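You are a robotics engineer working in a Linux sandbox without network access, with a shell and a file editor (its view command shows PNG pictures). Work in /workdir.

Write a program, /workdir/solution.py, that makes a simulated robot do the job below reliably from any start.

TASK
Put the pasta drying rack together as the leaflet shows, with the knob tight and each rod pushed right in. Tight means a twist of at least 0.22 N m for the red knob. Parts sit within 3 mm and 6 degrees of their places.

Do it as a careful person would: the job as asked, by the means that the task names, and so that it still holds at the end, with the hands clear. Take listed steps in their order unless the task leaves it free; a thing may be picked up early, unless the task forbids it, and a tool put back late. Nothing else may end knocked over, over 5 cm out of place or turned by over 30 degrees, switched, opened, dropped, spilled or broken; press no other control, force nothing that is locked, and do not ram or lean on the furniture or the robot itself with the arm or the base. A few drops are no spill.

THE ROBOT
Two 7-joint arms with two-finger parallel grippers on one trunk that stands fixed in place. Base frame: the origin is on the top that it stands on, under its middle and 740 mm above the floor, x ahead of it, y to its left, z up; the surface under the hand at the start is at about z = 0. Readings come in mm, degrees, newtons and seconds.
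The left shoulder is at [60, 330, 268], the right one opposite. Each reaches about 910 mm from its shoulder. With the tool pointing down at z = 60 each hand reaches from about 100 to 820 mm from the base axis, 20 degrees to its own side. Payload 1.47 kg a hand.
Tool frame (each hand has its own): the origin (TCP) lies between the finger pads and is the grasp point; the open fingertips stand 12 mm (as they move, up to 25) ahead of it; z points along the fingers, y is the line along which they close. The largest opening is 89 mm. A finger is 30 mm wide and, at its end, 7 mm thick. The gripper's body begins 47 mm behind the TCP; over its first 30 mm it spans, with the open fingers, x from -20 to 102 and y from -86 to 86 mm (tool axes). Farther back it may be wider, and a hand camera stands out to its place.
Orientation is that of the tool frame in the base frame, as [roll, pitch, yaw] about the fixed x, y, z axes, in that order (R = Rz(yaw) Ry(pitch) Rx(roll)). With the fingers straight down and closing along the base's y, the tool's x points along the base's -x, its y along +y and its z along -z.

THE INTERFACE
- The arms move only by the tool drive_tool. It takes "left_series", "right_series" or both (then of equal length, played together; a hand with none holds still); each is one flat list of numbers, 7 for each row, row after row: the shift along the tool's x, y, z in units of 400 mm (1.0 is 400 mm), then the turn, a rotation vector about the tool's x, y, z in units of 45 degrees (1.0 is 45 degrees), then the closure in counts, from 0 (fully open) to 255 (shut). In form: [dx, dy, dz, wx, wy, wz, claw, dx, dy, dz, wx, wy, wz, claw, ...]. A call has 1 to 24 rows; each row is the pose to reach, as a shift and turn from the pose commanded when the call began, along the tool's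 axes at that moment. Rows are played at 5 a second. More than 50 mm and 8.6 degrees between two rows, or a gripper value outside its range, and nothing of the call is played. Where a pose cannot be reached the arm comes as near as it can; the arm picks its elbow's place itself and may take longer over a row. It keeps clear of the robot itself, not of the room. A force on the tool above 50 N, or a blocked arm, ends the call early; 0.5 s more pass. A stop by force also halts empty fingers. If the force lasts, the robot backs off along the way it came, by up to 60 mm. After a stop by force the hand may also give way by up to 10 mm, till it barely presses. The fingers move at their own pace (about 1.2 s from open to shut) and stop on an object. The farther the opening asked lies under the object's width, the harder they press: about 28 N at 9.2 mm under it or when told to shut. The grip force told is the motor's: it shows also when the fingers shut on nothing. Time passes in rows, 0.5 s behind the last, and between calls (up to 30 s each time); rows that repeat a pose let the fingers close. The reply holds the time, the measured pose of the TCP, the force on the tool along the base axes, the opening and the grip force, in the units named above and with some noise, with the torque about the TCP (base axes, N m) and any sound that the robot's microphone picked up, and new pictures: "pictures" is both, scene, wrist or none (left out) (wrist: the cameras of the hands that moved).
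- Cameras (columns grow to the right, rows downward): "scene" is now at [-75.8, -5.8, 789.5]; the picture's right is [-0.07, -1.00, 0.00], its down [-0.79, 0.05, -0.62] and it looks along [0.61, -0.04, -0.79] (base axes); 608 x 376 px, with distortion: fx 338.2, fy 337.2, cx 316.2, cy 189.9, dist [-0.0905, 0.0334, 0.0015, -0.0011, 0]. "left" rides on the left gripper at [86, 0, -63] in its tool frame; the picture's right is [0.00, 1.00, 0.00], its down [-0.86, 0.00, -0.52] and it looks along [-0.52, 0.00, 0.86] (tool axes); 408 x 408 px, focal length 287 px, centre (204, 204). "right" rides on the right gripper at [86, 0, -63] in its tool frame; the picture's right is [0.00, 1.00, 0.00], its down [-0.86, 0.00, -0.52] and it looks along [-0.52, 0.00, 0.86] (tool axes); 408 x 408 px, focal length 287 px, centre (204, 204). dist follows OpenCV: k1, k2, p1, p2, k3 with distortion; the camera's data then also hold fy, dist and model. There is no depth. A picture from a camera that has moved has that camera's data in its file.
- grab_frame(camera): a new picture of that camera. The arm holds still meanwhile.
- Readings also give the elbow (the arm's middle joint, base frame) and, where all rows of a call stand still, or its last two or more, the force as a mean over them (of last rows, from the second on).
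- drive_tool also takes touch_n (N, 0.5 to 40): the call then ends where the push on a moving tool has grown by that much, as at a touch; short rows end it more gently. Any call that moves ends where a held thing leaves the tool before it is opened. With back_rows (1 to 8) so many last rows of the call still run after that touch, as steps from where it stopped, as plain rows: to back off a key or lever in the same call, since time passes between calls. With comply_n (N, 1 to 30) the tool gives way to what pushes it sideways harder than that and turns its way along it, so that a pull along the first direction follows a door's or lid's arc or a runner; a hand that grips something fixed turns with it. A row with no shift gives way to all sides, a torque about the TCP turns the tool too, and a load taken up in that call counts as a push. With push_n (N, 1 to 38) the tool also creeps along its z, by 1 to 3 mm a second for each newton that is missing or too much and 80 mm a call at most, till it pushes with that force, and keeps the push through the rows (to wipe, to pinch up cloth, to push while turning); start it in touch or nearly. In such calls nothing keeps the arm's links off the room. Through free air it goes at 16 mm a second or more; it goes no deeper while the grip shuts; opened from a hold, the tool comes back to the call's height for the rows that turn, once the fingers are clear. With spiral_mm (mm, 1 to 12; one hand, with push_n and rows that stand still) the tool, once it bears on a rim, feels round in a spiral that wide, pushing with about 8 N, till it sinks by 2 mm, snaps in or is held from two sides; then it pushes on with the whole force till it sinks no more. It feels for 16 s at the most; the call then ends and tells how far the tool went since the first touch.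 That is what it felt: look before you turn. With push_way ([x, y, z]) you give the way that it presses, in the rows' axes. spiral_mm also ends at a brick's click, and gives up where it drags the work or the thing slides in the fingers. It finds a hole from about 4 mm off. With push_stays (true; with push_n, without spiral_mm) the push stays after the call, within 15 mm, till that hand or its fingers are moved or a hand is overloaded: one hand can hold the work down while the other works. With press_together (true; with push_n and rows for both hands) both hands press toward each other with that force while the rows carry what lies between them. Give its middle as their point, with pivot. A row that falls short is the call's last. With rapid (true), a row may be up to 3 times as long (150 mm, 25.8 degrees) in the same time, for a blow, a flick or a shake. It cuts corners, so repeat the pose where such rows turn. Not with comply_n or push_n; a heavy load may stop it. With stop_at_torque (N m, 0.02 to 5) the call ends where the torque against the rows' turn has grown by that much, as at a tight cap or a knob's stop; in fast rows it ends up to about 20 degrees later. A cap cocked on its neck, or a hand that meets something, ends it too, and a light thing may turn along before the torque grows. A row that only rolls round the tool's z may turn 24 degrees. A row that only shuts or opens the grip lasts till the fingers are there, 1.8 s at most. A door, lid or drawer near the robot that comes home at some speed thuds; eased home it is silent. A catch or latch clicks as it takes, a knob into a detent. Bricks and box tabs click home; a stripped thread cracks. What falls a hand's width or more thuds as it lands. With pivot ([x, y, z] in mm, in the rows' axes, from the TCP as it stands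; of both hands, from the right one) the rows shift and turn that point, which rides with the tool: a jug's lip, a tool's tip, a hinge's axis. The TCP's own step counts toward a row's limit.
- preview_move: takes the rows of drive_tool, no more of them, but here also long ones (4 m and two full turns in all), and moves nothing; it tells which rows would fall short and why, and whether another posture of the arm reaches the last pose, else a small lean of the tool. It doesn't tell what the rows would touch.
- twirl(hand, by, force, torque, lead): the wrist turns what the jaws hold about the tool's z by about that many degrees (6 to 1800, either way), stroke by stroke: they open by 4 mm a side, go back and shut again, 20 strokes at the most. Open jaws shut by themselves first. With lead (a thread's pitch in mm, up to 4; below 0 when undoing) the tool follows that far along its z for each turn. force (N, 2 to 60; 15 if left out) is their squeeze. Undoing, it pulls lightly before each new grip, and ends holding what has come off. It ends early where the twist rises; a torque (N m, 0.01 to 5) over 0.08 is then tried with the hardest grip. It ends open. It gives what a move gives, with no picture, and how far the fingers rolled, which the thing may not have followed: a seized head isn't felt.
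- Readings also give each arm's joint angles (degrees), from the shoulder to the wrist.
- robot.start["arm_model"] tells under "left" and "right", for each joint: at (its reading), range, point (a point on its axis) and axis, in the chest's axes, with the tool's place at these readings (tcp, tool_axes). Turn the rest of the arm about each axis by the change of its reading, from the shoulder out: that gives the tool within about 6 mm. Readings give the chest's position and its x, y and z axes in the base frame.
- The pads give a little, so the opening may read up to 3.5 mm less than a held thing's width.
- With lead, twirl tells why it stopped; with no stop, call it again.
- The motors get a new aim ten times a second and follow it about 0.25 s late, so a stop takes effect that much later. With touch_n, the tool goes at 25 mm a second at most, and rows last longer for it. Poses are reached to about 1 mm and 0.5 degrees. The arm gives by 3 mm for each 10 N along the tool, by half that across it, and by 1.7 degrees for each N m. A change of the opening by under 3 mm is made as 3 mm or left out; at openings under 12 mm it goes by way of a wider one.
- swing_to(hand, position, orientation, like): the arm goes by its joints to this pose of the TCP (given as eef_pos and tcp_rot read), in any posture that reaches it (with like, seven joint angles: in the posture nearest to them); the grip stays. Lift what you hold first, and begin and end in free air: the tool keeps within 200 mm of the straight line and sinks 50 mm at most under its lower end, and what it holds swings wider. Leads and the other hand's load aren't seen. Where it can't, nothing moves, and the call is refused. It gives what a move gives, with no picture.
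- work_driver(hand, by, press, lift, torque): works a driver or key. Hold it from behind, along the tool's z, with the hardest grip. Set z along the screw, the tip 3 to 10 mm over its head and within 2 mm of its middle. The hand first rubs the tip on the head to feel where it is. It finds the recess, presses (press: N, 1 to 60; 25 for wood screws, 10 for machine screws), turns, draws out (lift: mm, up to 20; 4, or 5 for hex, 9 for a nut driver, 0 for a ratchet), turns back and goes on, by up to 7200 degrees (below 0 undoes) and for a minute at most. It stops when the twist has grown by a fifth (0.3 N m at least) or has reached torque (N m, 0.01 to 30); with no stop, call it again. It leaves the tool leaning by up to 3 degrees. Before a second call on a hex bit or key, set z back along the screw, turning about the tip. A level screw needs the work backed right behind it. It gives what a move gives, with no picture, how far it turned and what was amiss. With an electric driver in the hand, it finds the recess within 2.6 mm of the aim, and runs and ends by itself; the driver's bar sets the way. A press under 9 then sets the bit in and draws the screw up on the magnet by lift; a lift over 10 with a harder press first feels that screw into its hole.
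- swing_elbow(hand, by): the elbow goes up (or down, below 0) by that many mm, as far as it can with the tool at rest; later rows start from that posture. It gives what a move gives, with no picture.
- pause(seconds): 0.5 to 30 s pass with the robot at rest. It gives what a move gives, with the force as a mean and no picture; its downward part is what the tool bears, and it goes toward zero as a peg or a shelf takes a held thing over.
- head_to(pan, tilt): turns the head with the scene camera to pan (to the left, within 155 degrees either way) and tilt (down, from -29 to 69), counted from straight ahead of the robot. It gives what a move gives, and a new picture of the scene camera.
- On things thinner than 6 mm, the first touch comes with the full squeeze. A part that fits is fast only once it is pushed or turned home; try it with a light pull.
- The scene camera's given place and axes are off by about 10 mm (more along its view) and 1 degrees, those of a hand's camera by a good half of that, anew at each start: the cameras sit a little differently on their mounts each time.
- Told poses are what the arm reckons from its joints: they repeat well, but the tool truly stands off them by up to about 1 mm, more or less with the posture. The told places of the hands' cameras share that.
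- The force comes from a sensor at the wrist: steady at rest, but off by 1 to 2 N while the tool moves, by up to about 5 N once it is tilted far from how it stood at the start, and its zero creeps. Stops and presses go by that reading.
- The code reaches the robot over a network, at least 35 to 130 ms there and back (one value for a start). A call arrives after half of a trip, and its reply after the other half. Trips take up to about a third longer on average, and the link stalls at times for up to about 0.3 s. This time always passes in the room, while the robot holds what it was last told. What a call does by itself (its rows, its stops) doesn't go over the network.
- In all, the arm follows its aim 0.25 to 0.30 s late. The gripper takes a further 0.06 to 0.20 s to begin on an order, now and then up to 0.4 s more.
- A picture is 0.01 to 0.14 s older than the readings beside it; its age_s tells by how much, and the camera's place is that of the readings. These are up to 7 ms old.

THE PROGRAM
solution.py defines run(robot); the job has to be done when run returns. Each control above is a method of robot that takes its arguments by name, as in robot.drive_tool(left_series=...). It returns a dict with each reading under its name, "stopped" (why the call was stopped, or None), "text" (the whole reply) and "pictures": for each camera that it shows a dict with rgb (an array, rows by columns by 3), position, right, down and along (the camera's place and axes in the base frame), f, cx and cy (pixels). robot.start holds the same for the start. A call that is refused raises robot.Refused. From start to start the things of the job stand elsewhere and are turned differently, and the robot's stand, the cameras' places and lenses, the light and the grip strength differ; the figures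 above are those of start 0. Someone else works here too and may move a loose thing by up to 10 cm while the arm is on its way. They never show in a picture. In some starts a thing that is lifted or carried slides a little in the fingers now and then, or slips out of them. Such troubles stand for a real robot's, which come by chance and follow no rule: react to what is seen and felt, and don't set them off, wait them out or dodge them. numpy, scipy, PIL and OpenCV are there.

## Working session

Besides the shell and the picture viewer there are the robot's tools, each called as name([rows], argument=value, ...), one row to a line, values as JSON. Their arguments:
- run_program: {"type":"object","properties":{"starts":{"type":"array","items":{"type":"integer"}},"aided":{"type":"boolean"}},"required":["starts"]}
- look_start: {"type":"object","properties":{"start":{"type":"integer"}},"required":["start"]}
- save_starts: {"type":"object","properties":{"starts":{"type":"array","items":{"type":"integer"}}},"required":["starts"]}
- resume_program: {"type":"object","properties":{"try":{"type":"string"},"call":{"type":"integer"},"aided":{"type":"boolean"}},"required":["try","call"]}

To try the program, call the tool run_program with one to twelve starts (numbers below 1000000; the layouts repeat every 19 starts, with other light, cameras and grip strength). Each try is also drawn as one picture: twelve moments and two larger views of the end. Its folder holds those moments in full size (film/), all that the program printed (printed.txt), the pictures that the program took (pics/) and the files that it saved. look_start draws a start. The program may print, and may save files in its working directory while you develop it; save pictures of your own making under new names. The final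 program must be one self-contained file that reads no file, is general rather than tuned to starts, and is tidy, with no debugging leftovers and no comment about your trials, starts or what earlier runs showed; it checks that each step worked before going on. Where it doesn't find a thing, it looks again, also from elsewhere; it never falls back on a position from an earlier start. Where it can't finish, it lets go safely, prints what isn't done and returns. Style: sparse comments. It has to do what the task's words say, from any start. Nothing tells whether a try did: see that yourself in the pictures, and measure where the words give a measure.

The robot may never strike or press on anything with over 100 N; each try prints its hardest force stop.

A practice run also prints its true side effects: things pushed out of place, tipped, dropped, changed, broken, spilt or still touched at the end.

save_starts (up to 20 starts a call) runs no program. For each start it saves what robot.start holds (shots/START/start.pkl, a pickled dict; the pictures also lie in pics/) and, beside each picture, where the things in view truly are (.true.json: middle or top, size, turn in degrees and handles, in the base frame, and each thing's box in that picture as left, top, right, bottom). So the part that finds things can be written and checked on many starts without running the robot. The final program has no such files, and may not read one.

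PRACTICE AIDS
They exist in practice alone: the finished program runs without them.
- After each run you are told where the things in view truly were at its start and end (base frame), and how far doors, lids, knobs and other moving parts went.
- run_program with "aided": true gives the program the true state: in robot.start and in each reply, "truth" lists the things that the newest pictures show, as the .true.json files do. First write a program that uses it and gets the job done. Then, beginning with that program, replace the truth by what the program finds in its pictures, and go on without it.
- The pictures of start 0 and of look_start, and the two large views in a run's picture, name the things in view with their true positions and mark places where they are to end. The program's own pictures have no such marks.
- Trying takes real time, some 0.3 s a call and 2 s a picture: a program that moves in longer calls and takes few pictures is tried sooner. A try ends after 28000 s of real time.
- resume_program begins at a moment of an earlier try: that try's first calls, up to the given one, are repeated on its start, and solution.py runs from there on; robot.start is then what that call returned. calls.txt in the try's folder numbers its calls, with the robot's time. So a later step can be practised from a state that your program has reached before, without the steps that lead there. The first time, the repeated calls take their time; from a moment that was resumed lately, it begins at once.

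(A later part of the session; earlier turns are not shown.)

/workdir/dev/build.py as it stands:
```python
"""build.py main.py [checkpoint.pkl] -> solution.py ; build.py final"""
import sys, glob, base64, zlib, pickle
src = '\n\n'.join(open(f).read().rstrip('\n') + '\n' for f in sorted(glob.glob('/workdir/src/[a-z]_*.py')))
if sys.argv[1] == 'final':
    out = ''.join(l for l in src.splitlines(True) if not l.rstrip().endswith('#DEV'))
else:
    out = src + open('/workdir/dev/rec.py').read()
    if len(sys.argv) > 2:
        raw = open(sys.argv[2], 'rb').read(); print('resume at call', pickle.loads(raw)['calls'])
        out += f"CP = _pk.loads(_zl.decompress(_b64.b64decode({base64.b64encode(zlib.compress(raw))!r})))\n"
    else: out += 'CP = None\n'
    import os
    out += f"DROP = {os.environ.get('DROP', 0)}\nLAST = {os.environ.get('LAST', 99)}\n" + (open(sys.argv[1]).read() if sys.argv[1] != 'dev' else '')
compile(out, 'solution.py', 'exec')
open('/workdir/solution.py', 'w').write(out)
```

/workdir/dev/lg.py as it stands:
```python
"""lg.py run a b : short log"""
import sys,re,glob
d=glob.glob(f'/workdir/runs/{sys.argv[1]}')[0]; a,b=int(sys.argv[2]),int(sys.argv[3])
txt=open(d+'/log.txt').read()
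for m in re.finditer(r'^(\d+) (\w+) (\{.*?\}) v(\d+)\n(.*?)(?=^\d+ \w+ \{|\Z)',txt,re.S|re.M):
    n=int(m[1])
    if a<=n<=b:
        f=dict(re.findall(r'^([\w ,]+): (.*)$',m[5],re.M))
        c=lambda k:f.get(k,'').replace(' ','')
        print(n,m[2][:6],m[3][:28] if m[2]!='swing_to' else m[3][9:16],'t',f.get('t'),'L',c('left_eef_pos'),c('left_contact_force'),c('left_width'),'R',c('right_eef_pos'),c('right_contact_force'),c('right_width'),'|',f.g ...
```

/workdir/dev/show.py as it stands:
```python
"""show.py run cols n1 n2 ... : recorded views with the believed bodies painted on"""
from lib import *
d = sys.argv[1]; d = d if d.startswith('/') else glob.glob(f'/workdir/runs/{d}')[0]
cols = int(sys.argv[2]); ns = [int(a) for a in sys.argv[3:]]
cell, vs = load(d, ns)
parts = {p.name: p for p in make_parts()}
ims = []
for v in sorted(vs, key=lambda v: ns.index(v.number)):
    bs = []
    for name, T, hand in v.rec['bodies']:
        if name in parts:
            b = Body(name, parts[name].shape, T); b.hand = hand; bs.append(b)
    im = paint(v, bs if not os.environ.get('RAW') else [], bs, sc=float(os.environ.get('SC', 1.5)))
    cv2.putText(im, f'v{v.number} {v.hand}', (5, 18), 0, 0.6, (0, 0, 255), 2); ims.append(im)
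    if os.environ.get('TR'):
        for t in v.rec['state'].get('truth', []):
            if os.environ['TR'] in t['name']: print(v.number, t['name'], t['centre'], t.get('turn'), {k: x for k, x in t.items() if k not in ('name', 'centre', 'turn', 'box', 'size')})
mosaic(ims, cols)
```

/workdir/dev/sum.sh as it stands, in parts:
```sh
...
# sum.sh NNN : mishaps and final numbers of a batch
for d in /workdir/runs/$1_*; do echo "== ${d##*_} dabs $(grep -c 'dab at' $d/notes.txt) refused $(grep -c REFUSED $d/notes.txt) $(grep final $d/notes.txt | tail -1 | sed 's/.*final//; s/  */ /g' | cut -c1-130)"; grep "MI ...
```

resume_program(try="runs/059_start165", call=321)

```text
start 165: the program ran to its end; ended at 924 s after 92 calls; force stops 0; side effects: none; picture: runs/062_start165/film.png
truly, at the start (base frame, mm): notched foot middle [465.0, -29.0, 12.0], turned -112.0 degrees; arched foot middle [614.0, -348.0, 22.0], turned 135.0 degrees; rack post middle [654.0, -281.0, 35.0], turned -135.0 degrees; pale hub middle [875.0, -304.0, 29.0], turned 1.0 degrees; drying rod middle [381.0, 229.0, 27.0], turned 45.0 degrees; drying rod middle [354.0, 202.0, 27.0], turned 45.0 degrees; drying rod middle [327.0, 175.0, 27.0], turned 45.0 degrees; drying rod middle [300.0, 148.0, 27.0], turned 45.0 degrees; red collar middle [686.0, -3.0, 14.0], turned -87.0 degrees; dark hub middle [727.0, -228.0, 29.0], turned 135.0 degrees; drying rod middle [273.0, 122.0, 27.0], turned 45.0 degrees; drying rod middle [246.0, 95.0, 27.0], turned 45.0 degrees; drying rod middle [219.0, 68.0, 27.0], turned 45.0 degrees; drying rod middle [192.0, 41.0, 27.0], turned 45.0 degrees; brass washer middle [819.0, -199.0, 19.0], turned 135.0 degrees; red knob middle [755.0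, -136.0, 26.0], turned 135.0 degrees
truly, at the end (base frame, mm): notched foot middle [508.0, -2.0, 12.0], turned -91.0 degrees; arched foot middle [508.0, -2.0, 12.0], turned 179.0 degrees; rack post middle [508.0, -2.0, 135.0], turned 87.0 degrees; pale hub middle [508.0, -2.0, 180.0], turned 89.0 degrees; drying rod middle [381.0, 229.0, 27.0], turned 45.0 degrees; drying rod middle [354.0, 202.0, 27.0], turned 45.0 degrees; drying rod middle [327.0, 175.0, 27.0], turned 45.0 degrees; drying rod middle [300.0, 148.0, 27.0], turned 45.0 degrees; dark hub middle [508.0, -3.0, 234.0], turned 87.0 degrees; drying rod middle [273.0, 122.0, 27.0], turned 45.0 degrees; drying rod middle [246.0, 95.0, 27.0], turned 45.0 degrees; drying rod middle [219.0, 68.0, 27.0], turned 45.0 degrees; drying rod middle [192.0, 41.0, 27.0], turned 45.0 degrees; brass washer middle [508.0, -2.0, 254.0], turned -143.0 degrees; red knob middle [508.0, -2.0, 271.0], turned -17.0 degrees; rod board middle [259.0, 164.0, 14.0], turned 135.0 degrees
```

```bash
cd /workdir; grep -v "tray shows" runs/062_start165/notes.txt | cut -c1-160 | head -40
```

```text
[321 v0] == 8 fitting the knob t=592 real=0 cpu=1 rss=88
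[324 v1] take knob: right cost 6.2 w34 tilt 44 seen 0.68 [-3.03 -0.83 -1.    1.16 -2.07 -0.21]
[327 v2]  between the fingers 0.52 [-0.34 -0.6  -0.01 -0.11 -0.09 -0.1 ]
[330 v3]  width 33.9 in hand 0.56 0.50 [-1.02 -0.28 -0.19  0.67 -3.09 -0.82]
[331 v3]  carried to [ 513.3 -200.1   97.6]
[334 v4]  width 33.9 in hand 0.53 0.51 [ 0.45 -0.09  0.38  0.01  3.09  0.18]
[336 v4]  put down [ 0.35 -0.23 -1.47 -0.37 -0.11 -0.45]
[338 v4] MISHAP Failed('the knob is not where it should be') | None | fit_part < build
[338 v4] == 8 fitting the knob t=628 real=57 cpu=11 rss=166
[344 v6]    0.80/0.80/1015: notc 0.86 arch 0.81 post 0.77 pale 0.80 dark 0.80 coll 0.72 wash 0.75 [ 0.26 -0.35 -0.34 -0.01  0.07  0.46]
[348 v8] find knob at [ 533.96 -211.69    0.  ] 0.63 [ 543.39 -230.09   19.94] [-0.5   0.84  0.2 ]
[352 v10]  closely [0.69 0.43 0.69 0.43] [-0.26  0.1  -0.31  3.37  1.62 -0.15]
[355 v11] take knob: right cost 8.5 w34 tilt 30 seen 0.90 [ 1.37 -1.92  0.59 -0.01 -0.12  0.06]
[358 v12]  between the fingers 0.80 [-0.39  0.24  0.83  0.11  0.15 -0.18]
[361 v13]  width 33.6 in hand 0.85 0.79 [ 0.25  1.23 -1.07 -0.68 -0.85 -0.64]
[362 v13]  carried to [ 505.5 -174.1   94.8]
[368 v13]  watch (180, 300, 30, 180) blur 0.29
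[370 v15]  width 33.6 in hand 0.81 0.76 [ 0.32 -0.11  0.89  0.15  2.03  0.59]
[370 v15]    0.74/0.74/356: notc 0.81 arch 0.77 post 0.58 pale 0.56 dark 0.73 coll 0.00 wash 0.73 knob 0.79 [ 0.27 -0.06 -0.47 -0.11 -0.07 -0.22] [ 0.33 -0.02 -
[373 v17]  width 33.6 in hand 0.82 0.80 [-0.38 -0.15  0.34  0.04  0.03  0.75]
[373 v17]    0.73/0.74/304: notc 0.80 arch 0.78 post 0.56 pale 0.59 dark 0.73 coll 0.00 wash 0.44 knob 0.81 [ 0.07 -0.02  0.07  0.09  0.05 -0.14] [ 0.16 -0.09 -
[376 v17]  down True [ 0.49  0.1   6.54 -0.22  0.03 -0.22] [-0.9  0.  -0.1]
[380 v19]    0.77/0.77/350: notc 0.85 arch 0.77 post 0.51 pale 0.56 dark 0.81 coll 0.00 wash 0.53 knob 0.80 [ 0.15 -0.27 -0.01  0.02 -0.05  0.09] [-0.29 -0.43  
[380 v19]  off [-0.23 -0.03  7.24  0.04  1.19 28.77]
[380 v19] == 9 tightening the knob t=697 real=162 cpu=30 rss=193
[387 v20]  team [ 0. -0. -1.] aide [-0.36 -0.93 -0.09] 68
[388 v21]    0.73/0.73/469: notc 0.81 arch 0.75 post 0.79 pale 0.76 dark 0.72 coll 0.58 wash 0.37 knob 0.66 [-0.11  0.38  0.4   1.32  0.55  1.94]
[393 v21]  hold None 71.7 [-1.8  2.8  1.5]
[395 v23]    0.72/0.72/287: notc 0.65 arch 0.68 post 0.80 pale 0.75 dark 0.71 coll 0.00 wash 0.41 knob 0.66 [ 0.76 -1.14 -0.25  0.17  0.03  1.59]
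[403 v23]  twirl  900.0 -1.0 49.2 [-0.3  0.4 -0.6]
[404 v23]  twirl  900.0 -2.4 49.2 [-0.3  0.4  0.2]
[405 v23]    ! twirl stopped: the twist at the wrist rose to the torque asked for
[405 v23]  twirl the twist at the wrist rose to the torque asked for 411.0 -3.7 49.2 [-0.1  0.6 -0.7]
[407 v23]  firm None [-0.1  -0.05  0.22] 22.1
[411 v25]    0.70/0.71/309: notc 0.72 arch 0.80 post 0.74 pale 0.73 dark 0.68 coll 0.00 wash 0.36 knob 0.67 [-0.35  0.35 -0.51 -0.09 -0.1  -0.38]
[411 v25]  knob [-0.13 -0.04 -0.14 -0.15 -0.06 -0.29]
[413 v25] == 10 finding the bores t=924 real=825 cpu=39 rss=193
```

```bash
cd /workdir; LAST=9 python3 dev/build.py dev/m_flip2.py
```

```text
(no output)
```

run_program(starts=[23,27,19,36,40,33])

```text
start 23: the program ran to its end; ended at 1169 s after 473 calls; force stops 0; side effects: none; picture: runs/063_start23/film.png
truly, at the start (base frame, mm): notched foot middle [518.0, -67.0, 12.0], turned 143.0 degrees; arched foot middle [388.0, -380.0, 22.0], turned 90.0 degrees; rack post middle [464.0, -361.0, 35.0], turned -180.0 degrees; pale hub middle [583.0, -546.0, 27.0], turned 100.0 degrees; drying rod middle [632.0, 209.0, 27.0], turned -2.0 degrees; drying rod middle [594.0, 211.0, 27.0], turned -2.0 degrees; drying rod middle [556.0, 212.0, 27.0], turned -2.0 degrees; drying rod middle [518.0, 213.0, 27.0], turned -2.0 degrees; red collar middle [524.0, -188.0, 18.0], turned 87.0 degrees; dark hub middle [553.0, -375.0, 29.0], turned 90.0 degrees; drying rod middle [480.0, 214.0, 27.0], turned -2.0 degrees; drying rod middle [442.0, 216.0, 27.0], turned -2.0 degrees; drying rod middle [404.0, 217.0, 27.0], turned -2.0 degrees; drying rod middle [366.0, 218.0, 27.0], turned -2.0 degrees; brass washer middle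 [638.0, -420.0, 19.0], turned 90.0 degrees; red knob middle [633.0, -295.0, 26.0], turned -48.0 degrees
truly, at the end (base frame, mm): notched foot middle [473.0, -30.0, 12.0], turned 126.0 degrees; arched foot middle [473.0, -30.0, 12.0], turned 35.0 degrees; rack post middle [473.0, -30.0, 135.0], turned 125.0 degrees; pale hub middle [473.0, -30.0, 180.0], turned 124.0 degrees; drying rod middle [632.0, 209.0, 27.0], turned -2.0 degrees; drying rod middle [594.0, 211.0, 27.0], turned -2.0 degrees; drying rod middle [556.0, 212.0, 27.0], turned -2.0 degrees; drying rod middle [518.0, 213.0, 27.0], turned -2.0 degrees; red collar middle [473.0, -30.0, 207.0], turned 125.0 degrees; dark hub middle [473.0, -30.0, 234.0], turned -55.0 degrees; drying rod middle [480.0, 214.0, 27.0], turned -2.0 degrees; drying rod middle [442.0, 216.0, 27.0], turned -2.0 degrees; drying rod middle [404.0, 217.0, 27.0], turned -2.0 degrees; drying rod middle [366.0, 218.0, 27.0], turned -2.0 degrees; brass washer middle [473.0, -30.0, 254.0], turned 97.0 degrees; red knob middle [473.0, -30.0, 279.0], turned -79.0 degrees

start 27: the program ran to its end; ended at 1838 s after 800 calls; force stops 0; side effects: pr knob on the floor; picture: runs/063_start27/film.png
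truly, at the start (base frame, mm): notched foot middle [574.0, -59.0, 12.0], turned -7.0 degrees; arched foot middle [388.0, -380.0, 22.0], turned 90.0 degrees; rack post middle [464.0, -361.0, 35.0], turned -180.0 degrees; pale hub middle [556.0, -544.0, 27.0], turned 138.0 degrees; drying rod middle [642.0, 168.0, 27.0], turned 2.0 degrees; drying rod middle [604.0, 167.0, 27.0], turned 2.0 degrees; drying rod middle [566.0, 165.0, 27.0], turned 2.0 degrees; drying rod middle [528.0, 164.0, 27.0], turned 2.0 degrees; red collar middle [557.0, -210.0, 18.0], turned -154.0 degrees; dark hub middle [553.0, -375.0, 29.0], turned 90.0 degrees; drying rod middle [490.0, 163.0, 27.0], turned 2.0 degrees; drying rod middle [453.0, 161.0, 27.0], turned 2.0 degrees; drying rod middle [415.0, 160.0, 27.0], turned 2.0 degrees; drying rod middle [377.0, 159.0, 27.0], turned 2.0 degrees; brass washer middle [638.0, -420.0, 19.0], turned 90.0 degrees; red knob middle [667.0, -360.0, 26.0], turned 147.0 degrees
truly, at the end (base frame, mm): 
Stopped, because the knob was not found. Not done: fitting the knob, tightening the knob, finding the bores, putting in rod 1, putting in rod 2, putting in rod 3, putting in rod 4, putting in rod 5, putting in rod 6, putting in rod 7, putting in rod 8, making sure that all rods are right in.

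start 19: the program ran to its end; ended at 1232 s after 498 calls; force stops 0; side effects: none; picture: runs/063_start19/film.png
truly, at the start (base frame, mm): notched foot middle [548.0, 57.0, 12.0], turned -29.0 degrees; arched foot middle [388.0, -280.0, 22.0], turned 90.0 degrees; rack post middle [464.0, -261.0, 35.0], turned -180.0 degrees; pale hub middle [553.0, -450.0, 26.0], turned -148.0 degrees; drying rod middle [648.0, 327.0, 27.0], turned -3.0 degrees; drying rod middle [611.0, 329.0, 27.0], turned -3.0 degrees; drying rod middle [573.0, 331.0, 27.0], turned -3.0 degrees; drying rod middle [535.0, 332.0, 27.0], turned -3.0 degrees; red collar middle [639.0, -407.0, 18.0], turned -35.0 degrees; dark hub middle [553.0, -275.0, 29.0], turned 90.0 degrees; drying rod middle [497.0, 334.0, 27.0], turned -3.0 degrees; drying rod middle [459.0, 336.0, 27.0], turned -3.0 degrees; drying rod middle [421.0, 337.0, 27.0], turned -3.0 degrees; drying rod middle [383.0, 339.0, 27.0], turned -3.0 degrees; brass washer middle [638.0, -320.0, 19.0], turned 90.0 degrees; red knob middle [644.0, -267.0, 26.0], turned 100.0 degrees
truly, at the end (base frame, mm): notched foot middle [469.0, 48.0, 12.0], turned -50.0 degrees; arched foot middle [469.0, 48.0, 12.0], turned -140.0 degrees; rack post middle [470.0, 48.0, 135.0], turned 131.0 degrees; pale hub middle [470.0, 48.0, 180.0], turned 131.0 degrees; drying rod middle [648.0, 327.0, 27.0], turned -3.0 degrees; drying rod middle [611.0, 329.0, 27.0], turned -3.0 degrees; drying rod middle [573.0, 331.0, 27.0], turned -3.0 degrees; drying rod middle [535.0, 332.0, 27.0], turned -3.0 degrees; dark hub middle [470.0, 48.0, 234.0], turned 41.0 degrees; drying rod middle [497.0, 334.0, 27.0], turned -3.0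 degrees; drying rod middle [459.0, 336.0, 27.0], turned -3.0 degrees; drying rod middle [421.0, 337.0, 27.0], turned -3.0 degrees; drying rod middle [383.0, 339.0, 27.0], turned -3.0 degrees; brass washer middle [470.0, 47.0, 254.0], turned 68.0 degrees; red knob middle [470.0, 48.0, 279.0], turned -61.0 degrees; pasta rack leaflet middle [220.0, 56.0, 133.0], turned 88.0 degrees

start 36: the program ran to its end; ended at 1152 s after 549 calls; force stops 0; side effects: none; picture: runs/063_start36/film.png
truly, at the start (base frame, mm): notched foot middle [523.0, -30.0, 12.0], turned 10.0 degrees; arched foot middle [388.0, -330.0, 22.0], turned 90.0 degrees; rack post middle [464.0, -311.0, 35.0], turned -180.0 degrees; pale hub middle [553.0, -435.0, 29.0], turned 90.0 degrees; drying rod middle [660.0, 270.0, 27.0], turned 2.0 degrees; drying rod middle [622.0, 269.0, 27.0], turned 2.0 degrees; drying rod middle [584.0, 267.0, 27.0], turned 2.0 degrees; drying rod middle [546.0, 266.0, 27.0], turned 2.0 degrees; red collar middle [663.0, -147.0, 18.0], turned -104.0 degrees; dark hub middle [553.0, -325.0, 29.0], turned 90.0 degrees; drying rod middle [508.0, 265.0, 27.0], turned 2.0 degrees; drying rod middle [470.0, 263.0, 27.0], turned 2.0 degrees; drying rod middle [432.0, 262.0, 27.0], turned 2.0 degrees; drying rod middle [394.0, 261.0, 27.0], turned 2.0 degrees; brass washer middle [638.0, -370.0, 19.0], turned 90.0 degrees; red knob middle [655.0, -274.0, 26.0], turned 102.0 degrees
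truly, at the end (base frame, mm): notched foot middle [462.0, 27.0, 12.0], turned 47.0 degrees; arched foot middle [462.0, 27.0, 12.0], turned -43.0 degrees; rack post middle [462.0, 27.0, 135.0], turned 137.0 degrees; pale hub middle [462.0, 27.0, 180.0], turned 137.0 degrees; drying rod middle [660.0, 270.0, 27.0], turned 2.0 degrees; drying rod middle [622.0, 269.0, 27.0], turned 2.0 degrees; drying rod middle [584.0, 267.0, 27.0], turned 2.0 degrees; drying rod middle [546.0, 266.0, 27.0], turned 2.0 degrees; dark hub middle [462.0, 27.0, 234.0], turned 137.0 degrees; drying rod middle [508.0, 265.0, 27.0], turned 2.0 degrees; drying rod middle [470.0, 263.0, 27.0], turned 2.0 degrees; drying rod middle [432.0, 262.0, 27.0], turned 2.0 degrees; drying rod middle [394.0, 261.0, 27.0], turned 2.0 degrees; brass washer middle [463.0, 27.0, 254.0], turned 108.0 degrees; red knob middle [462.0, 27.0, 279.0], turned -59.0 degrees; pasta rack leaflet middle [206.0, 25.0, 133.0], turned 92.0 degrees

start 40: the program ran to its end; ended at 1334 s after 573 calls; force stops 0; side effects: pr collar on the floor; picture: runs/063_start40/film.png
truly, at the start (base frame, mm): notched foot middle [548.0, 68.0, 12.0], turned -8.0 degrees; arched foot middle [388.0, -280.0, 22.0], turned 90.0 degrees; rack post middle [464.0, -261.0, 35.0], turned -180.0 degrees; pale hub middle [553.0, -385.0, 29.0], turned 90.0 degrees; drying rod middle [654.0, 342.0, 27.0], turned 7.0 degrees; drying rod middle [616.0, 338.0, 27.0], turned 7.0 degrees; drying rod middle [578.0, 333.0, 27.0], turned 7.0 degrees; drying rod middle [541.0, 329.0, 27.0], turned 7.0 degrees; red collar middle [656.0, -388.0, 18.0], turned 136.0 degrees; dark hub middle [553.0, -275.0, 29.0],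 turned 90.0 degrees; drying rod middle [503.0, 324.0, 27.0], turned 7.0 degrees; drying rod middle [465.0, 320.0, 27.0], turned 7.0 degrees; drying rod middle [427.0, 315.0, 27.0], turned 7.0 degrees; drying rod middle [390.0, 311.0, 27.0], turned 7.0 degrees; brass washer middle [638.0, -320.0, 19.0], turned 90.0 degrees; red knob middle [663.0, -199.0, 26.0], turned -129.0 degrees
truly, at the end (base frame, mm): notched foot middle [476.0, 32.0, 12.0], turned -45.0 degrees; arched foot middle [476.0, 32.0, 12.0], turned -135.0 degrees; rack post middle [476.0, 32.0, 135.0], turned 136.0 degrees; pale hub middle [476.0, 32.0, 180.0], turned 136.0 degrees; drying rod middle [654.0, 342.0, 27.0], turned 7.0 degrees; drying rod middle [616.0, 338.0, 27.0], turned 7.0 degrees; drying rod middle [578.0, 333.0, 27.0], turned 7.0 degrees; drying rod middle [541.0, 329.0, 27.0], turned 7.0 degrees; dark hub middle [553.0, -275.0, 29.0], turned 90.0 degrees; drying rod middle [503.0, 324.0, 27.0], turned 7.0 degrees; drying rod middle [465.0, 320.0, 27.0], turned 7.0 degrees; drying rod middle [427.0, 315.0, 27.0], turned 7.0 degrees; drying rod middle [390.0, 311.0, 27.0], turned 7.0 degrees; brass washer middle [638.0, -320.0, 19.0], turned 90.0 degrees; red knob middle [663.0, -199.0, 26.0], turned -129.0 degrees; rod board middle [518.0, 366.0, 14.0], turned 97.0 degrees
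Stopped, because the collar was not found. Not done: fitting the collar, fitting the dark hub, fitting the washer, fitting the knob, tightening the knob, finding the bores, putting in rod 1, putting in rod 2, putting in rod 3, putting in rod 4, putting in rod 5, putting in rod 6, putting in rod 7, putting in rod 8, making sure that all rods are right in.

start 33: the program ran to its end; ended at 651 s after 255 calls; force stops 0; side effects: none; picture: runs/063_start33/film.png
truly, at the start (base frame, mm): notched foot middle [493.0, -77.0, 12.0], turned -161.0 degrees; arched foot middle [388.0, -380.0, 22.0], turned 90.0 degrees; rack post middle [464.0, -361.0, 35.0], turned -180.0 degrees; pale hub middle [553.0, -534.0, 29.0], turned 81.0 degrees; drying rod middle [649.0, 173.0, 27.0], turned -2.0 degrees; drying rod middle [611.0, 174.0, 27.0], turned -2.0 degrees; drying rod middle [573.0, 176.0, 27.0], turned -2.0 degrees; drying rod middle [535.0, 177.0, 27.0], turned -2.0 degrees; red collar middle [430.0, -192.0, 18.0], turned -101.0 degrees; dark hub middle [553.0, -375.0, 29.0], turned 90.0 degrees; drying rod middle [497.0, 178.0, 27.0], turned -2.0 degrees; drying rod middle [459.0, 180.0, 27.0], turned -2.0 degrees; drying rod middle [421.0, 181.0, 27.0], turned -2.0 degrees; drying rod middle [383.0, 183.0, 27.0], turned -2.0 degrees; brass washer middle [638.0, -420.0, 19.0], turned 90.0 degrees; red knob middle [645.0, -357.0, 26.0], turned -159.0 degrees
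truly, at the end (base frame, mm): notched foot middle [461.0, -65.0, 12.0], turned -138.0 degrees; arched foot middle [461.0, -65.0, 12.0], turned -48.0 degrees; rack post middle [455.0, -361.0, 32.0], turned -10.0 degrees; pale hub middle [557.0, -591.0, 29.0], turned 85.0 degrees; drying rod middle [649.0, 173.0, 27.0], turned -2.0 degrees; drying rod middle [611.0, 174.0, 27.0], turned -2.0 degrees; drying rod middle [573.0, 176.0, 27.0], turned -2.0 degrees; drying rod middle [535.0, 177.0, 27.0], turned -2.0 degrees; red collar middle [404.0, -254.0, 18.0], turned -97.0 degrees; dark hub middle [542.0, -427.0, 29.0], turned 95.0 degrees; drying rod middle [497.0, 178.0, 27.0], turned -2.0 degrees; drying rod middle [459.0, 180.0, 27.0], turned -2.0 degrees; drying rod middle [421.0, 181.0, 27.0], turned -2.0 degrees; drying rod middle [383.0, 183.0, 27.0], turned -2.0 degrees; brass washer middle [631.0, -464.0, 19.0], turned 95.0 degrees; red knob middle [632.0, -401.0, 26.0], turned -154.0 degrees
Stopped, because the post is not where it should be. Not done: fitting the post, fitting the pale hub, fitting the collar, fitting the dark hub, fitting the washer, fitting the knob, tightening the knob, finding the bores, putting in rod 1, putting in rod 2, putting in rod 3, putting in rod 4, putting in rod 5, putting in rod 6, putting in rod 7, putting in rod 8, making sure that all rods are right in.
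```

```bash
cd /workdir; for s in 23 19 36 27 40; do echo "== $s"; grep "MISHAP\|LAY\|LAID\| tray \[\|find .*\] 0\.[1-9]\|thud" runs/063_start$s/notes.txt | sed 's/| None |//; s/is not where it should be/lost/; s/  */ /g' | cut -c1-135 | head -32; done
```

```text
== 23
[36 v16] find knob at [ 622.37 -246.48 0.06] 0.82 [ 634.13 -296.04 8.12] [-0.01 0. 1. ]
[117 v41] MISHAP Failed('the post lost') _forced < line_up < lower_on < fit_part < build
[127 v45] find post at [ 464.71 -361.94 0. ] 0.85 [ 462.27 -495.59 33.83] [0.02 1. 0. ]
[161 v56] LAY pale hub 124
[190 v64] find pale hub at [ 582.57 -547.58 0. ] 0.81 [ 571.35 -524.18 48.4 ] [ 0.01 0.01 -1. ]
[194 v66] LAID pale hub [ 0.01 0. -1. ]
[204 v69] MISHAP Failed('the right arm finds no way') follow < bring < put_down < tip_over < fit_part < build
[217 v72] MISHAP Failed('the pale hub lost') fit_part < build
[227 v76] find pale hub at [ 487.84 -259.29 0. ] 0.89 [ 479.14 -228.44 9.25] [-0.01 -0.01 1. ]
[264 v87] LAY collar 90
[273 v88] MISHAP Failed('the collar lost') take < _lay < begin
[282 v92] find collar at [ 525.62 -188.53 0. ] 0.88 [ 525.2 -188.05 8.08] [ 0.01 -0. 1. ]
[317 v103] LAY dark hub 124
[342 v111] find dark hub at [ 550.21 -375.63 0. ] 0.90 [ 528.77 -393.37 8.95] [-0. -0. 1.]
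[346 v113] LAID dark hub [-0. -0. 1.]
[407 v131] LAY knob 90
[441 v139] find knob at [ 633.15 -295.74 0. ] 0.76 [ 655.02 -299.93 18.67] [-0.96 0.15 0.25]
[445 v141] LAID knob [-0.93 0.16 0.33]
== 19
[114 v37] MISHAP Failed('the post lost') _forced < line_up < lower_on < fit_part < build
[122 v41] find post at [ 463.6 -261.41 0. ] 0.83 [ 463.06 -396.27 34.82] [ 0. 1. -0.]
[160 v53] LAY pale hub 124
[188 v61] find pale hub at [ 552.15 -452.11 0. ] 0.85 [ 530.58 -460.69 41.51] [-0. 0.32 -0.95]
[192 v63] LAID pale hub [-0. 0.33 -0.94]
[209 v67] MISHAP Failed('the pale hub lost') fit_part < build
[218 v71] find pale hub at [ 529.61 -455.1 0. ] 0.85 [ 527.32 -511.69 38.2 ] [-0. -0. -1.]
[245 v77] MISHAP Failed('the pale hub lost') fit_part < build
[254 v81] find pale hub at [ 530.87 -454.29 0. ] 0.91 [ 495.92 -451.55 6.85] [ 0. -0.19 0.98]
[285 v92] LAY collar 90
[311 v100] find collar at [ 638.44 -408.52 0. ] 0.70 [ 632.05 -414.44 26.5 ] [ 0.5 0.86 -0. ]
[315 v102] LAID collar [0.5 0.87 0. ]
[347 v111] LAY dark hub 124
[360 v114] MISHAP Failed('the left arm finds no way') follow < bring < put_down < _lay < begin
[410 v129] LAY knob 90
[440 v137] find notched foot at [480.86 33.93 0. ] 0.75 [469.2 47.1 -0.18] [-0.01 -0. 1. ]
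[458 v143] find knob at [ 643.85 -266.95 0. ] 0.70 [ 651.13 -280.85 23.39] [-0.49 0.86 0.13]
[462 v145] LAID knob [-0.51 0.86 0.03]
== 36
[110 v37] MISHAP Failed('the post lost') _forced < line_up < lower_on < fit_part < build
[118 v41] find post at [ 462.83 -309.22 0. ] 0.84 [ 463.54 -443.8 35.47] [ 0. 1. -0.]
[157 v53] LAY pale hub 124
[169 v56] ! drive_tool heard: thud
[170 v56] MISHAP Failed('the pale hub lost') | stopped (right hand): the held thing left the tool; the commanded pose is now the measur
[180 v60] find pale hub at [ 482.69 -162.53 0. ] 0.89 [ 479.62 -188.24 9.84] [-0. 0. 1.]
[217 v71] LAY collar 90
[245 v79] find collar at [ 663.5 -147.03 0. ] 0.63 [ 660.4 -155.37 25.64] [0.5 0.86 0. ]
[249 v81] LAID collar [ 0.51 0.86 -0. ]
[360 v100] LAY dark hub 124
[360 v100] MISHAP Failed('the dark hub cannot be reached') take < _lay < begin
[424 v118] LAY knob 90
[455 v126] find notched foot at [474.66 8.03 0. ] 0.82 [462.57 27.62 -0.1 ] [-0. 0. 1.]
[473 v132] find knob at [ 655.49 -272.55 0. ] 0.70 [ 667.03 -293.51 19.79] [-0.47 0.86 0.22]
[477 v134] LAID knob [-0.45 0.84 0.31]
== 27
[113 v37] MISHAP Failed('the post lost') _forced < line_up < lower_on < fit_part < build
[123 v41] find post at [ 464.73 -361.02 0. ] 0.79 [ 463.78 -495.53 35.18] [ 0.01 1. -0. ]
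[161 v53] LAY pale hub 124
[193 v61] find pale hub at [ 556.49 -544.54 0. ] 0.73 [ 524.19 -558.01 41.38] [ 0. 0.37 -0.93]
[197 v63] LAID pale hub [ 0. 0.37 -0.93]
[207 v66] MISHAP Failed('the right arm finds no way') follow < bring < put_down < tip_over < fit_part < build
[221 v69] MISHAP Failed('the pale hub lost') fit_part < build
[234 v73] find pale hub at [ 514.74 -249.1 0. ] 0.87 [ 493.33 -213.19 9.63] [-0.01 -0.01 1. ]
[267 v84] LAY collar 90
[296 v92] find collar at [ 557.61 -209.56 0. ] 0.65 [ 555.84 -217.12 25.64] [ 0.5 0.86 -0.01]
[301 v94] LAID collar [0.49 0.87 0. ]
[336 v104] LAY dark hub 124
[336 v104] MISHAP Failed('the dark hub cannot be reached') take < _lay < begin
[347 v107] MISHAP Failed('the dark hub lost') | stopped in row 5 (right hand): the held thing left the tool; the commanded pose is now 
[357 v111] find dark hub at [ 532.92 -284.73 0. ] 0.86 [ 538.01 -338.74 9.02] [ 0. -0. 1.]
[422 v131] LAY knob 90
[440 v135] ! drive_tool heard: thud, thud, thud
[441 v135] ! drive_tool heard: thud, thud
[486 v155] MISHAP Failed('the knob was not found') find_again < find_part < recover < _lay < begin
[531 v175] MISHAP Failed('the knob was not found') find_again < find_part < recover < build
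[575 v195] MISHAP Failed('the knob was not found') find_again < find_part < recover < build
[619 v215] MISHAP Failed('the knob was not found') find_again < find_part < recover < build
[663 v235] MISHAP Failed('the knob was not found') find_again < find_part < recover < build
[709 v255] MISHAP Failed('the knob was not found') find_again < find_part < recover < build
[753 v275] MISHAP Failed('the knob was not found') find_again < find_part < recover < build
[798 v295] MISHAP Failed('the knob was not found') find_again < find_part < recover < build
== 40
[110 v37] MISHAP Failed('the post lost') _forced < line_up < lower_on < fit_part < build
[119 v41] find post at [ 463.84 -260.98 0. ] 0.86 [ 462.64 -394.7 35.12] [ 0.01 1. -0. ]
[160 v53] LAY pale hub 124
[160 v53] MISHAP Failed('the pale hub cannot be reached') take < _lay < begin
[191 v62] LAY collar 90
[210 v66] ! drive_tool heard: thud
[252 v85] MISHAP Failed('the collar was not found') find_again < find_part < recover < _lay < begin
[294 v104] MISHAP Failed('the collar was not found') find_again < find_part < recover < build
[339 v124] MISHAP Failed('the collar was not found') find_again < find_part < recover < build
[386 v144] MISHAP Failed('the collar was not found') find_again < find_part < recover < build
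[433 v164] MISHAP Failed('the collar was not found') find_again < find_part < recover < build
[477 v184] MISHAP Failed('the collar was not found') find_again < find_part < recover < build
[525 v204] MISHAP Failed('the collar was not found') find_again < find_part < recover < build
[571 v224] MISHAP Failed('the collar was not found') find_again < find_part < recover < build
```

```bash
cd /workdir; grep -v "tray shows" runs/063_start33/notes.txt | sed -n '/== 3 fitting the post/,$p' | sed 's/| None |//; s/is not where it should be/lost/; s/  */ /g' | cut -c1-150 | head -60
```

```text
[78 v28] == 3 fitting the post t=161 real=305 cpu=91 rss=276
[81 v29] take post: right cost 1.8 w15.2 tilt 35 seen 0.67 [ 0.03 1.98 -0.5 0.27 1.41 0.02]
[84 v30] between the fingers 0.69 [-0.94 -0.7 0.04 -0.25 -0.64 -0.08]
[87 v31] width 16.0 in hand 0.71 0.66 [ 1.45 0.32 -0.82 0.06 0.22 0.07]
[88 v31] carried to [ 447.6 -264.4 103. ]
[93 v31] watch (180, 240, 30, 180) blur 0.65
[98 v32] watch (180, 300, 70, 0) blur 0.19
[100 v34] width 16.0 in hand 0.64 0.59 [-0.52 -0.07 0.54 0.4 0.06 -0.27]
[100 v34] FORCED withdraw post
[105 v36] 0.72/0.72/406: notc 0.74 arch 0.70 [ 0.23 0.19 0.19 0.09 0.12 -0.11]
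[105 v36] withdrawn [484.2 -89.7 390.7]
[107 v37] width 16.0 in hand 0.73 0.68 [ 4.87 1.49 5.39 0.01 2.11 -0.57]
[109 v37] put down [ 0.32 -0.02 9.59 -0.39 0.05 0.11]
[111 v37] MISHAP Failed('the post lost') _forced < line_up < lower_on < fit_part < build
[111 v37] == 3 fitting the post t=267 real=488 cpu=141 rss=276
[115 v39] 0.73/0.73/428: notc 0.75 arch 0.72 [-0.12 -0.59 -0.08 0.06 -0.02 -0.01]
[125 v43] tray [0.65 0.83 0.44 0.4 0.41 0.39] [-11.59 -56.58 0.17 0.06 0.07 5.22] ['pale hub', 'dark hub', 'collar', 'washer', 'knob', 'cradle', 'pede
[125 v43] find post at [ 463.06 -361.22 0. ] 0.67 [ 448.32 -493.23 46.29] [ 0.05 0.99 -0.1 ]
[129 v45] closely [0.8 0.8] [ -0.28 -0.05 -1.79 -0.35 -17.62 1.43]
[132 v46] take post: right cost 7.0 w15.2 tilt 15 seen 0.53 [ 0.22 -0.35 0.17 -0.11 -0.04 0.18]
[135 v47] between the fingers 0.46 [-0.1 -0.02 0.11 0.07 -0.05 -0.02]
[136 v47] MISHAP Failed('the post lost') check_hold < take < lower_on < fit_part < build
[136 v47] == 3 fitting the post t=333 real=596 cpu=169 rss=276
[142 v49] 0.73/0.73/427: notc 0.74 arch 0.72 [-0.03 0.29 -0.07 -0. -0.01 -0.01]
[147 v51] find post at [ 454.81 -361.18 0. ] 0.64 [ 447.03 -493.61 45.72] [ 0.05 0.99 -0.1 ]
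[151 v53] closely [0.57 0.57] [ 0.79 0.08 0.44 -0.26 -2.34 0.26]
[154 v54] take post: right cost 7.2 w15.2 tilt 41 seen 0.46 [ 1.06 0.75 -2.04 0.75 -1.06 0.85]
[154 v54] MISHAP Failed('the post lost') take < lower_on < fit_part < build
[154 v54] == 3 fitting the post t=387 real=678 cpu=196 rss=276
[158 v56] 0.72/0.72/428: notc 0.74 arch 0.70 [-0.06 -0.1 -0.04 -0.01 -0.01 0. ]
[164 v58] find post at [ 454.19 -360.21 0. ] 0.65 [ 447.76 -493.35 46.16] [ 0.05 0.99 -0.1 ]
[168 v60] closely [0.64 0.64] [ 0.52 -0.3 -0.97 -0.52 -19.99 2.42]
[173 v61] take post: right cost 4.9 w15.2 tilt 40 seen 0.46 [ 0.21 0.32 -0.6 0.01 -0.35 0.15]
[176 v62] between the fingers 0.44 [-1.2 -0.09 -0.18 0.05 0.63 -0.55]
[177 v62] MISHAP Failed('the post lost') check_hold < take < lower_on < fit_part < build
[177 v62] == 3 fitting the post t=449 real=784 cpu=225 rss=276
[183 v64] 0.73/0.73/493: notc 0.72 arch 0.74 [ 0.06 0.18 0.16 -0.01 0.04 0.04]
[189 v66] find post at [ 454.4 -360.95 0. ] 0.63 [ 450.14 -494.25 41.13] [ 0.03 1. -0.05]
[194 v68] closely [0.67 0.67] [-1.45 0.72 4. -2.18 6.12 -1.22]
[197 v69] take post: right cost 7.4 w15.2 tilt 30 seen 0.47 [-0.28 0.65 -0.93 0.13 -0.37 -0.02]
[200 v70] between the fingers 0.53 [-0.05 -0.49 0.28 -0.13 -0.68 0.29]
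[201 v70] MISHAP Failed('the post lost') check_hold < take < lower_on < fit_part < build
[201 v70] == 3 fitting the post t=516 real=885 cpu=250 rss=276
[207 v72] 0.73/0.73/480: notc 0.74 arch 0.72 [ 0.13 0.15 0.04 0.01 0. -0.05]
[214 v74] find post at [ 453.79 -360.81 0. ] 0.70 [ 448.44 -493.47 46.14] [ 0.05 0.99 -0.1 ]
[221 v76] closely [0.7 0.7] [ 0.44 0.11 -0.52 -1.14 -24.86 2.77]
[224 v77] take post: right cost 8.3 w15.2 tilt 16 seen 0.54 [-0.33 0.02 0.71 -0.31 -0.99 0.08]
[227 v78] between the fingers 0.53 [-1.81 0.07 -1.08 0.47 0.8 -1.09]
[228 v78] MISHAP Failed('the post lost') check_hold < take < lower_on < fit_part < build
[228 v78] == 3 fitting the post t=584 real=993 cpu=276 rss=276
[235 v80] 0.74/0.74/469: notc 0.75 arch 0.73 [-0.13 -0.27 -0.16 -0.04 -0.05 -0.05]
[240 v82] find post at [ 454.84 -360.91 0. ] 0.66 [ 448.26 -493.58 46.32] [ 0.05 0.99 -0.1 ]
[245 v84] closely [0.69 0.69] [ 0.65 0.12 -1.28 -0.63 -23.16 2.75]
[248 v85] take post: right cost 10.8 w15.2 tilt 41 seen 0.52 [-0.23 0.01 1.89 -0.72 -1. -0.03]
[251 v86] between the fingers 0.61 [-0.68 0.63 0.13 0.13 -0.45 -0.12]
[252 v86] MISHAP Failed('the post lost') check_hold < take < lower_on < fit_part < build
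```

```bash
cd /workdir/dev; python3 lg.py 063_start33 135 136 | cut -c1-200; python3 lg.py 063_start19 410 436 | cut -c1-175; awk -F'[][ ]' '$2>=249 && $2<=360' ../runs/063_start36/notes.txt | grep -v "tray shows" | sed 's/  */ /g' | cut -c1-140 | head -40
```

```text
135 grab_f {'camera': 'right'} t None L    R    |  
136 drive_ {} t 333.1 L [366.5,60.5,180.1] [-0.3,-0.1,-0.1] 88.8 R [458.0,-298.6,39.7] [0.9,0.2,0.7] 22.0 |  
410 grab_f {'camera': 'left'} t None L    R    |  
411 drive_ {} t 1064.4 L [360.5,78.1,363.9] [2.4,-0.9,-0.7] 88.4 R [480.8,33.6,325.8] [-0.4,0.1,0.1] 55.6 |  
412 swing_ 'right' t 1065.7 L [360.5,78.1,364.0] [2.2,-0.9,-0.7] 88.4 R [481.0,34.5,406.1] [-0.6,-0.5,0.4] 55.6 |  
413 swing_ 'right' t 1068.0 L [360.5,78.1,363.9] [2.3,-0.9,-0.7] 88.4 R [642.5,-239.1,108.2] [-0.2,-0.4,0.1] 55.6 |  
414 grab_f {'camera': 'right'} t None L    R    |  
415 drive_ {} t 1069.0 L [360.5,78.1,364.0] [2.4,-1.0,-0.7] 88.4 R [643.7,-246.0,91.3] [-0.1,-0.4,0.2] 55.6 |  
416 drive_ {'touch_n': 5} t 1071.6 L [360.5,78.1,363.9] [2.3,-0.9,-0.7] 88.4 R [643.0,-266.3,48.3] [-0.1,-0.4,0.3] 55.6 |  
417 grab_f {'camera': 'right'} t None L    R    |  
418 drive_ {} t 1073.7 L [360.5,78.1,363.9] [2.3,-0.9,-0.7] 88.4 R [643.0,-266.1,48.6] [-0.4,-0.3,0.6] 33.5 |  
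419 drive_ {} t 1075.1 L [360.5,78.1,363.9] [2.3,-0.9,-0.7] 88.4 R [642.7,-265.2,88.3] [0.0,-0.4,-0.4] 33.5 |  
420 grab_f {'camera': 'right'} t None L    R    |  
421 drive_ {} t 1077.8 L [360.5,78.1,363.9] [2.4,-1.0,-0.8] 88.4 R [510.0,-144.1,99.9] [0.0,-0.6,-0.2] 33.5 |  
422 swing_ 'right' t 1092.7 L [360.5,78.1,363.9] [2.4,-1.0,-0.7] 88.4 R [537.1,-225.3,81.0] [0.1,-0.6,0.2] 33.5 |  
423 swing_ 'right' t 1095.5 L [360.5,78.2,363.9] [2.3,-1.0,-0.8] 88.4 R [632.7,-248.6,78.5] [0.4,-1.1,-0.2] 33.5 |  
424 grab_f {'camera': 'right'} t None L    R    |  
425 drive_ {'touch_n': 5} t 1097.9 L [360.5,78.2,363.9] [2.4,-1.1,-0.7] 88.4 R [632.2,-247.8,45.1] [0.9,-1.2,0.5] 33.5 |  
426 drive_ {'touch_n': 3} t 1100.5 L [360.5,78.1,363.9] [2.3,-1.0,-0.8] 88.4 R [632.6,-246.5,33.0] [1.1,-1.3,0.9] 33.1 |  
427 drive_ {} t 1101.9 L [360.5,78.1,363.9] [2.4,-1.1,-0.8] 88.4 R [632.6,-247.3,33.2] [0.6,-1.0,0.3] 47.2 |  
428 drive_ {'touch_n': 8} t 1104.5 L [360.5,78.1,363.9] [2.4,-0.9,-0.7] 88.4 R [609.9,-207.7,53.2] [0.5,-1.3,0.1] 47.2 |  
429 swing_ 'left', t 1110.7 L [383.2,157.4,310.2] [1.0,-0.7,-0.6] 88.4 R [610.0,-207.6,53.2] [0.6,-1.3,0.2] 47.2 |  
430 grab_f {'camera': 'left'} t None L    R    |  
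431 drive_ {} t 1113.1 L [383.1,157.4,310.2] [1.0,-0.6,-0.6] 88.4 R [609.3,-207.7,173.1] [0.6,-1.0,0.0] 47.2 |  
432 swing_ 'right' t 1115.9 L [383.1,157.4,310.3] [1.1,-0.6,-0.6] 88.4 R [375.7,-84.2,469.7] [-0.5,-0.3,0.3] 47.2 |  
433 swing_ 'right' t 1117.2 L [383.1,157.3,310.2] [1.0,-0.5,-0.5] 88.4 R [376.4,-83.7,310.5] [-0.7,0.2,0.5] 47.2 |  
434 grab_f {'camera': 'right'} t None L    R    |  
435 swing_ 'left', t 1121.0 L [424.1,115.0,212.4] [0.5,-0.3,-0.6] 88.4 R [376.6,-84.0,310.4] [-0.5,0.1,0.5] 47.2 |  
436 grab_f {'camera': 'left'} t None L    R    |  
[249 v81] closely [0.74 0.73 0.68 0.55 0.56 0.73 0.74 0.73 0.68 0.55 0.56 0.73] [ 0.09 0.03 0.74 0.49 1.48 -0.7 ]
[249 v81] LAID collar [ 0.51 0.86 -0. ]
[252 v82] take collar: right cost 12.9 w34 tilt 21 seen 0.73 [-0.2 0.13 -0.1 0.1 -0.07 -0.03]
[255 v83] between the fingers 0.78 [-0.58 -0.64 -0.1 0.14 0.36 1.08]
[258 v84] width 34.0 in hand 0.77 0.72 [-0.47 0.01 0.43 0.29 -0.06 0.2 ]
[259 v84] carried to [ 476.9 -151.8 95.9]
[264 v84] watch (180, 240, 30, 180) blur 0.20
[266 v86] width 33.6 in hand 0.62 0.54 [ 0.34 0.01 -0.91 0.95 -0.34 1.22]
[266 v86] 0.74/0.73/341: notc 0.81 arch 0.78 post 0.68 pale 0.68 coll 0.59 [-0.55 -0.35 -0.45 0.09 0.24 -0.67] [ 0.17 -0.14 -0.25 0.66 0. -0
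[269 v88] 0.72/0.72/387: notc 0.82 arch 0.78 post 0.64 pale 0.68 coll 0.64 [ 0.3 0.53 0.45 0.11 0.03 -0.85] [ 0.61 -0.04 -0.3 0.64 -0.05 0.1
[273 v88] dab at -2.3 [ 0.1 0.04 -0. ] [-0.3 0.4 0.6] [ 0. 0. -0.1]
[280 v88] dab at -2.3 [-0.49 -0.16 0. ] [-0.5 0.3 0.7] [ 0. 0. -0.1]
[283 v88] dab at -1.6 [ 0.54 -0.46 -0. ] [-0.5 0.1 0.7] [ 0. 0. -0.1]
[287 v88] dab at -1.8 [ 0. 0.6 -0. ] [-0.5 0.1 0.8] [0. 0. 0.]
[294 v88] dab at -1.7 [-0.06 -1.5 0. ] [-0.4 -0.3 0.9] [ 0. 0. -0.1]
[299 v88] dab at -1.6 [ 0.9 0.4 -0. ] [-0.5 -0.2 1. ] [0. 0. 0.]
[304 v89] watch (180, 240, 12, 180) blur 0.16
[306 v91] width 33.2 in hand 0.62 0.58 [ 0.25 0.01 -1.2 1.05 1.86 0.65]
[306 v91] 0.74/0.73/525: notc 0.85 arch 0.83 post 0.64 pale 0.67 coll 0.61 [-0.01 0.37 -0.05 -0.01 -0.06 0.35] [ 0.38 0.02 -0.38 0.87 -0.35 
[309 v93] 0.73/0.73/491: notc 0.85 arch 0.82 post 0.56 pale 0.69 coll 0.64 [-0.35 -0.17 0.09 0.01 0.09 0.63] [-0. -0.07 0.03 1.26 -0.4 0.36]
[314 v93] dab at -2.2 [-0.14 -0.19 0. ] [-0.2 0.2 0.8] [0. 0. 0.]
[318 v93] dab at -2.2 [ 0.53 0.5 -0. ] [-0.6 -0.2 0.6] [0. 0. 0.]
[324 v93] dab at -2.2 [-0.38 0.7 0. ] [-0.3 0.2 0.8] [0. 0. 0.]
[327 v93] dab at -2.2 [ 0.61 -0.6 -0. ] [-0.5 0.2 0.7] [0. 0. 0.]
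[333 v93] dab at -2.1 [-0.89 -0.29 0. ] [-0.6 -0.1 0.6] [0. 0. 0.]
[340 v93] dab at -2.3 [-0.26 -0.88 0. ] [-0.4 0.1 0.4] [0. 0. 0.]
[345 v94] watch (180, 240, 30, 180) blur 0.16
[347 v96] width 33.2 in hand 0.67 0.62 [-0.42 0.12 0.36 0.49 -0.18 0.52]
[347 v96] 0.75/0.75/514: notc 0.85 arch 0.83 post 0.60 pale 0.73 coll 0.65 [ 0.18 -0.2 0.01 0.03 -0.08 -1.39] [ 0.68 0.02 -0.61 0.46 0.04 0.
[350 v98] 0.75/0.75/509: notc 0.85 arch 0.83 post 0.63 pale 0.72 coll 0.64 [ 0.17 -0.05 -0.06 0.03 0.04 0.67] [-0.14 0.01 0.14 0.56 -0.19 0.
[356 v98] down False [ 0.1 -0. 1.75 -0.23 -0.05 0.01] [-0.3 0. 1.9]
[360 v100] 0.75/0.75/418: notc 0.81 arch 0.77 post 0.67 pale 0.80 coll 0.71 [-0.19 0.05 0.02 -0.13 -0.05 -0.34] [-0.25 -0.46 -0.11 -1.31 -0.
[360 v100] off [-0.32 0.47 -0.32 0.76 1.06 1.6 ]
[360 v100] == 6 fitting the dark hub t=776 real=1347 cpu=290 rss=284
[360 v100] LAY dark hub 124
[360 v100] MISHAP Failed('the dark hub cannot be reached') | None | take < _lay < begin
```

```bash
cd /workdir/dev; OMP_NUM_THREADS=1 timeout 200 python3 audit.py 063_start19 063_start36; OMP_NUM_THREADS=1 SC=1 python3 show.py 063_start19 4 127 128 129 130 131 132 133 134
```

```text
063_start19 432 right v 134  -19 -19 43
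063_start19 swings 118
063_start36 447 right v 123  -18 -18 44
063_start36 swings 108
```

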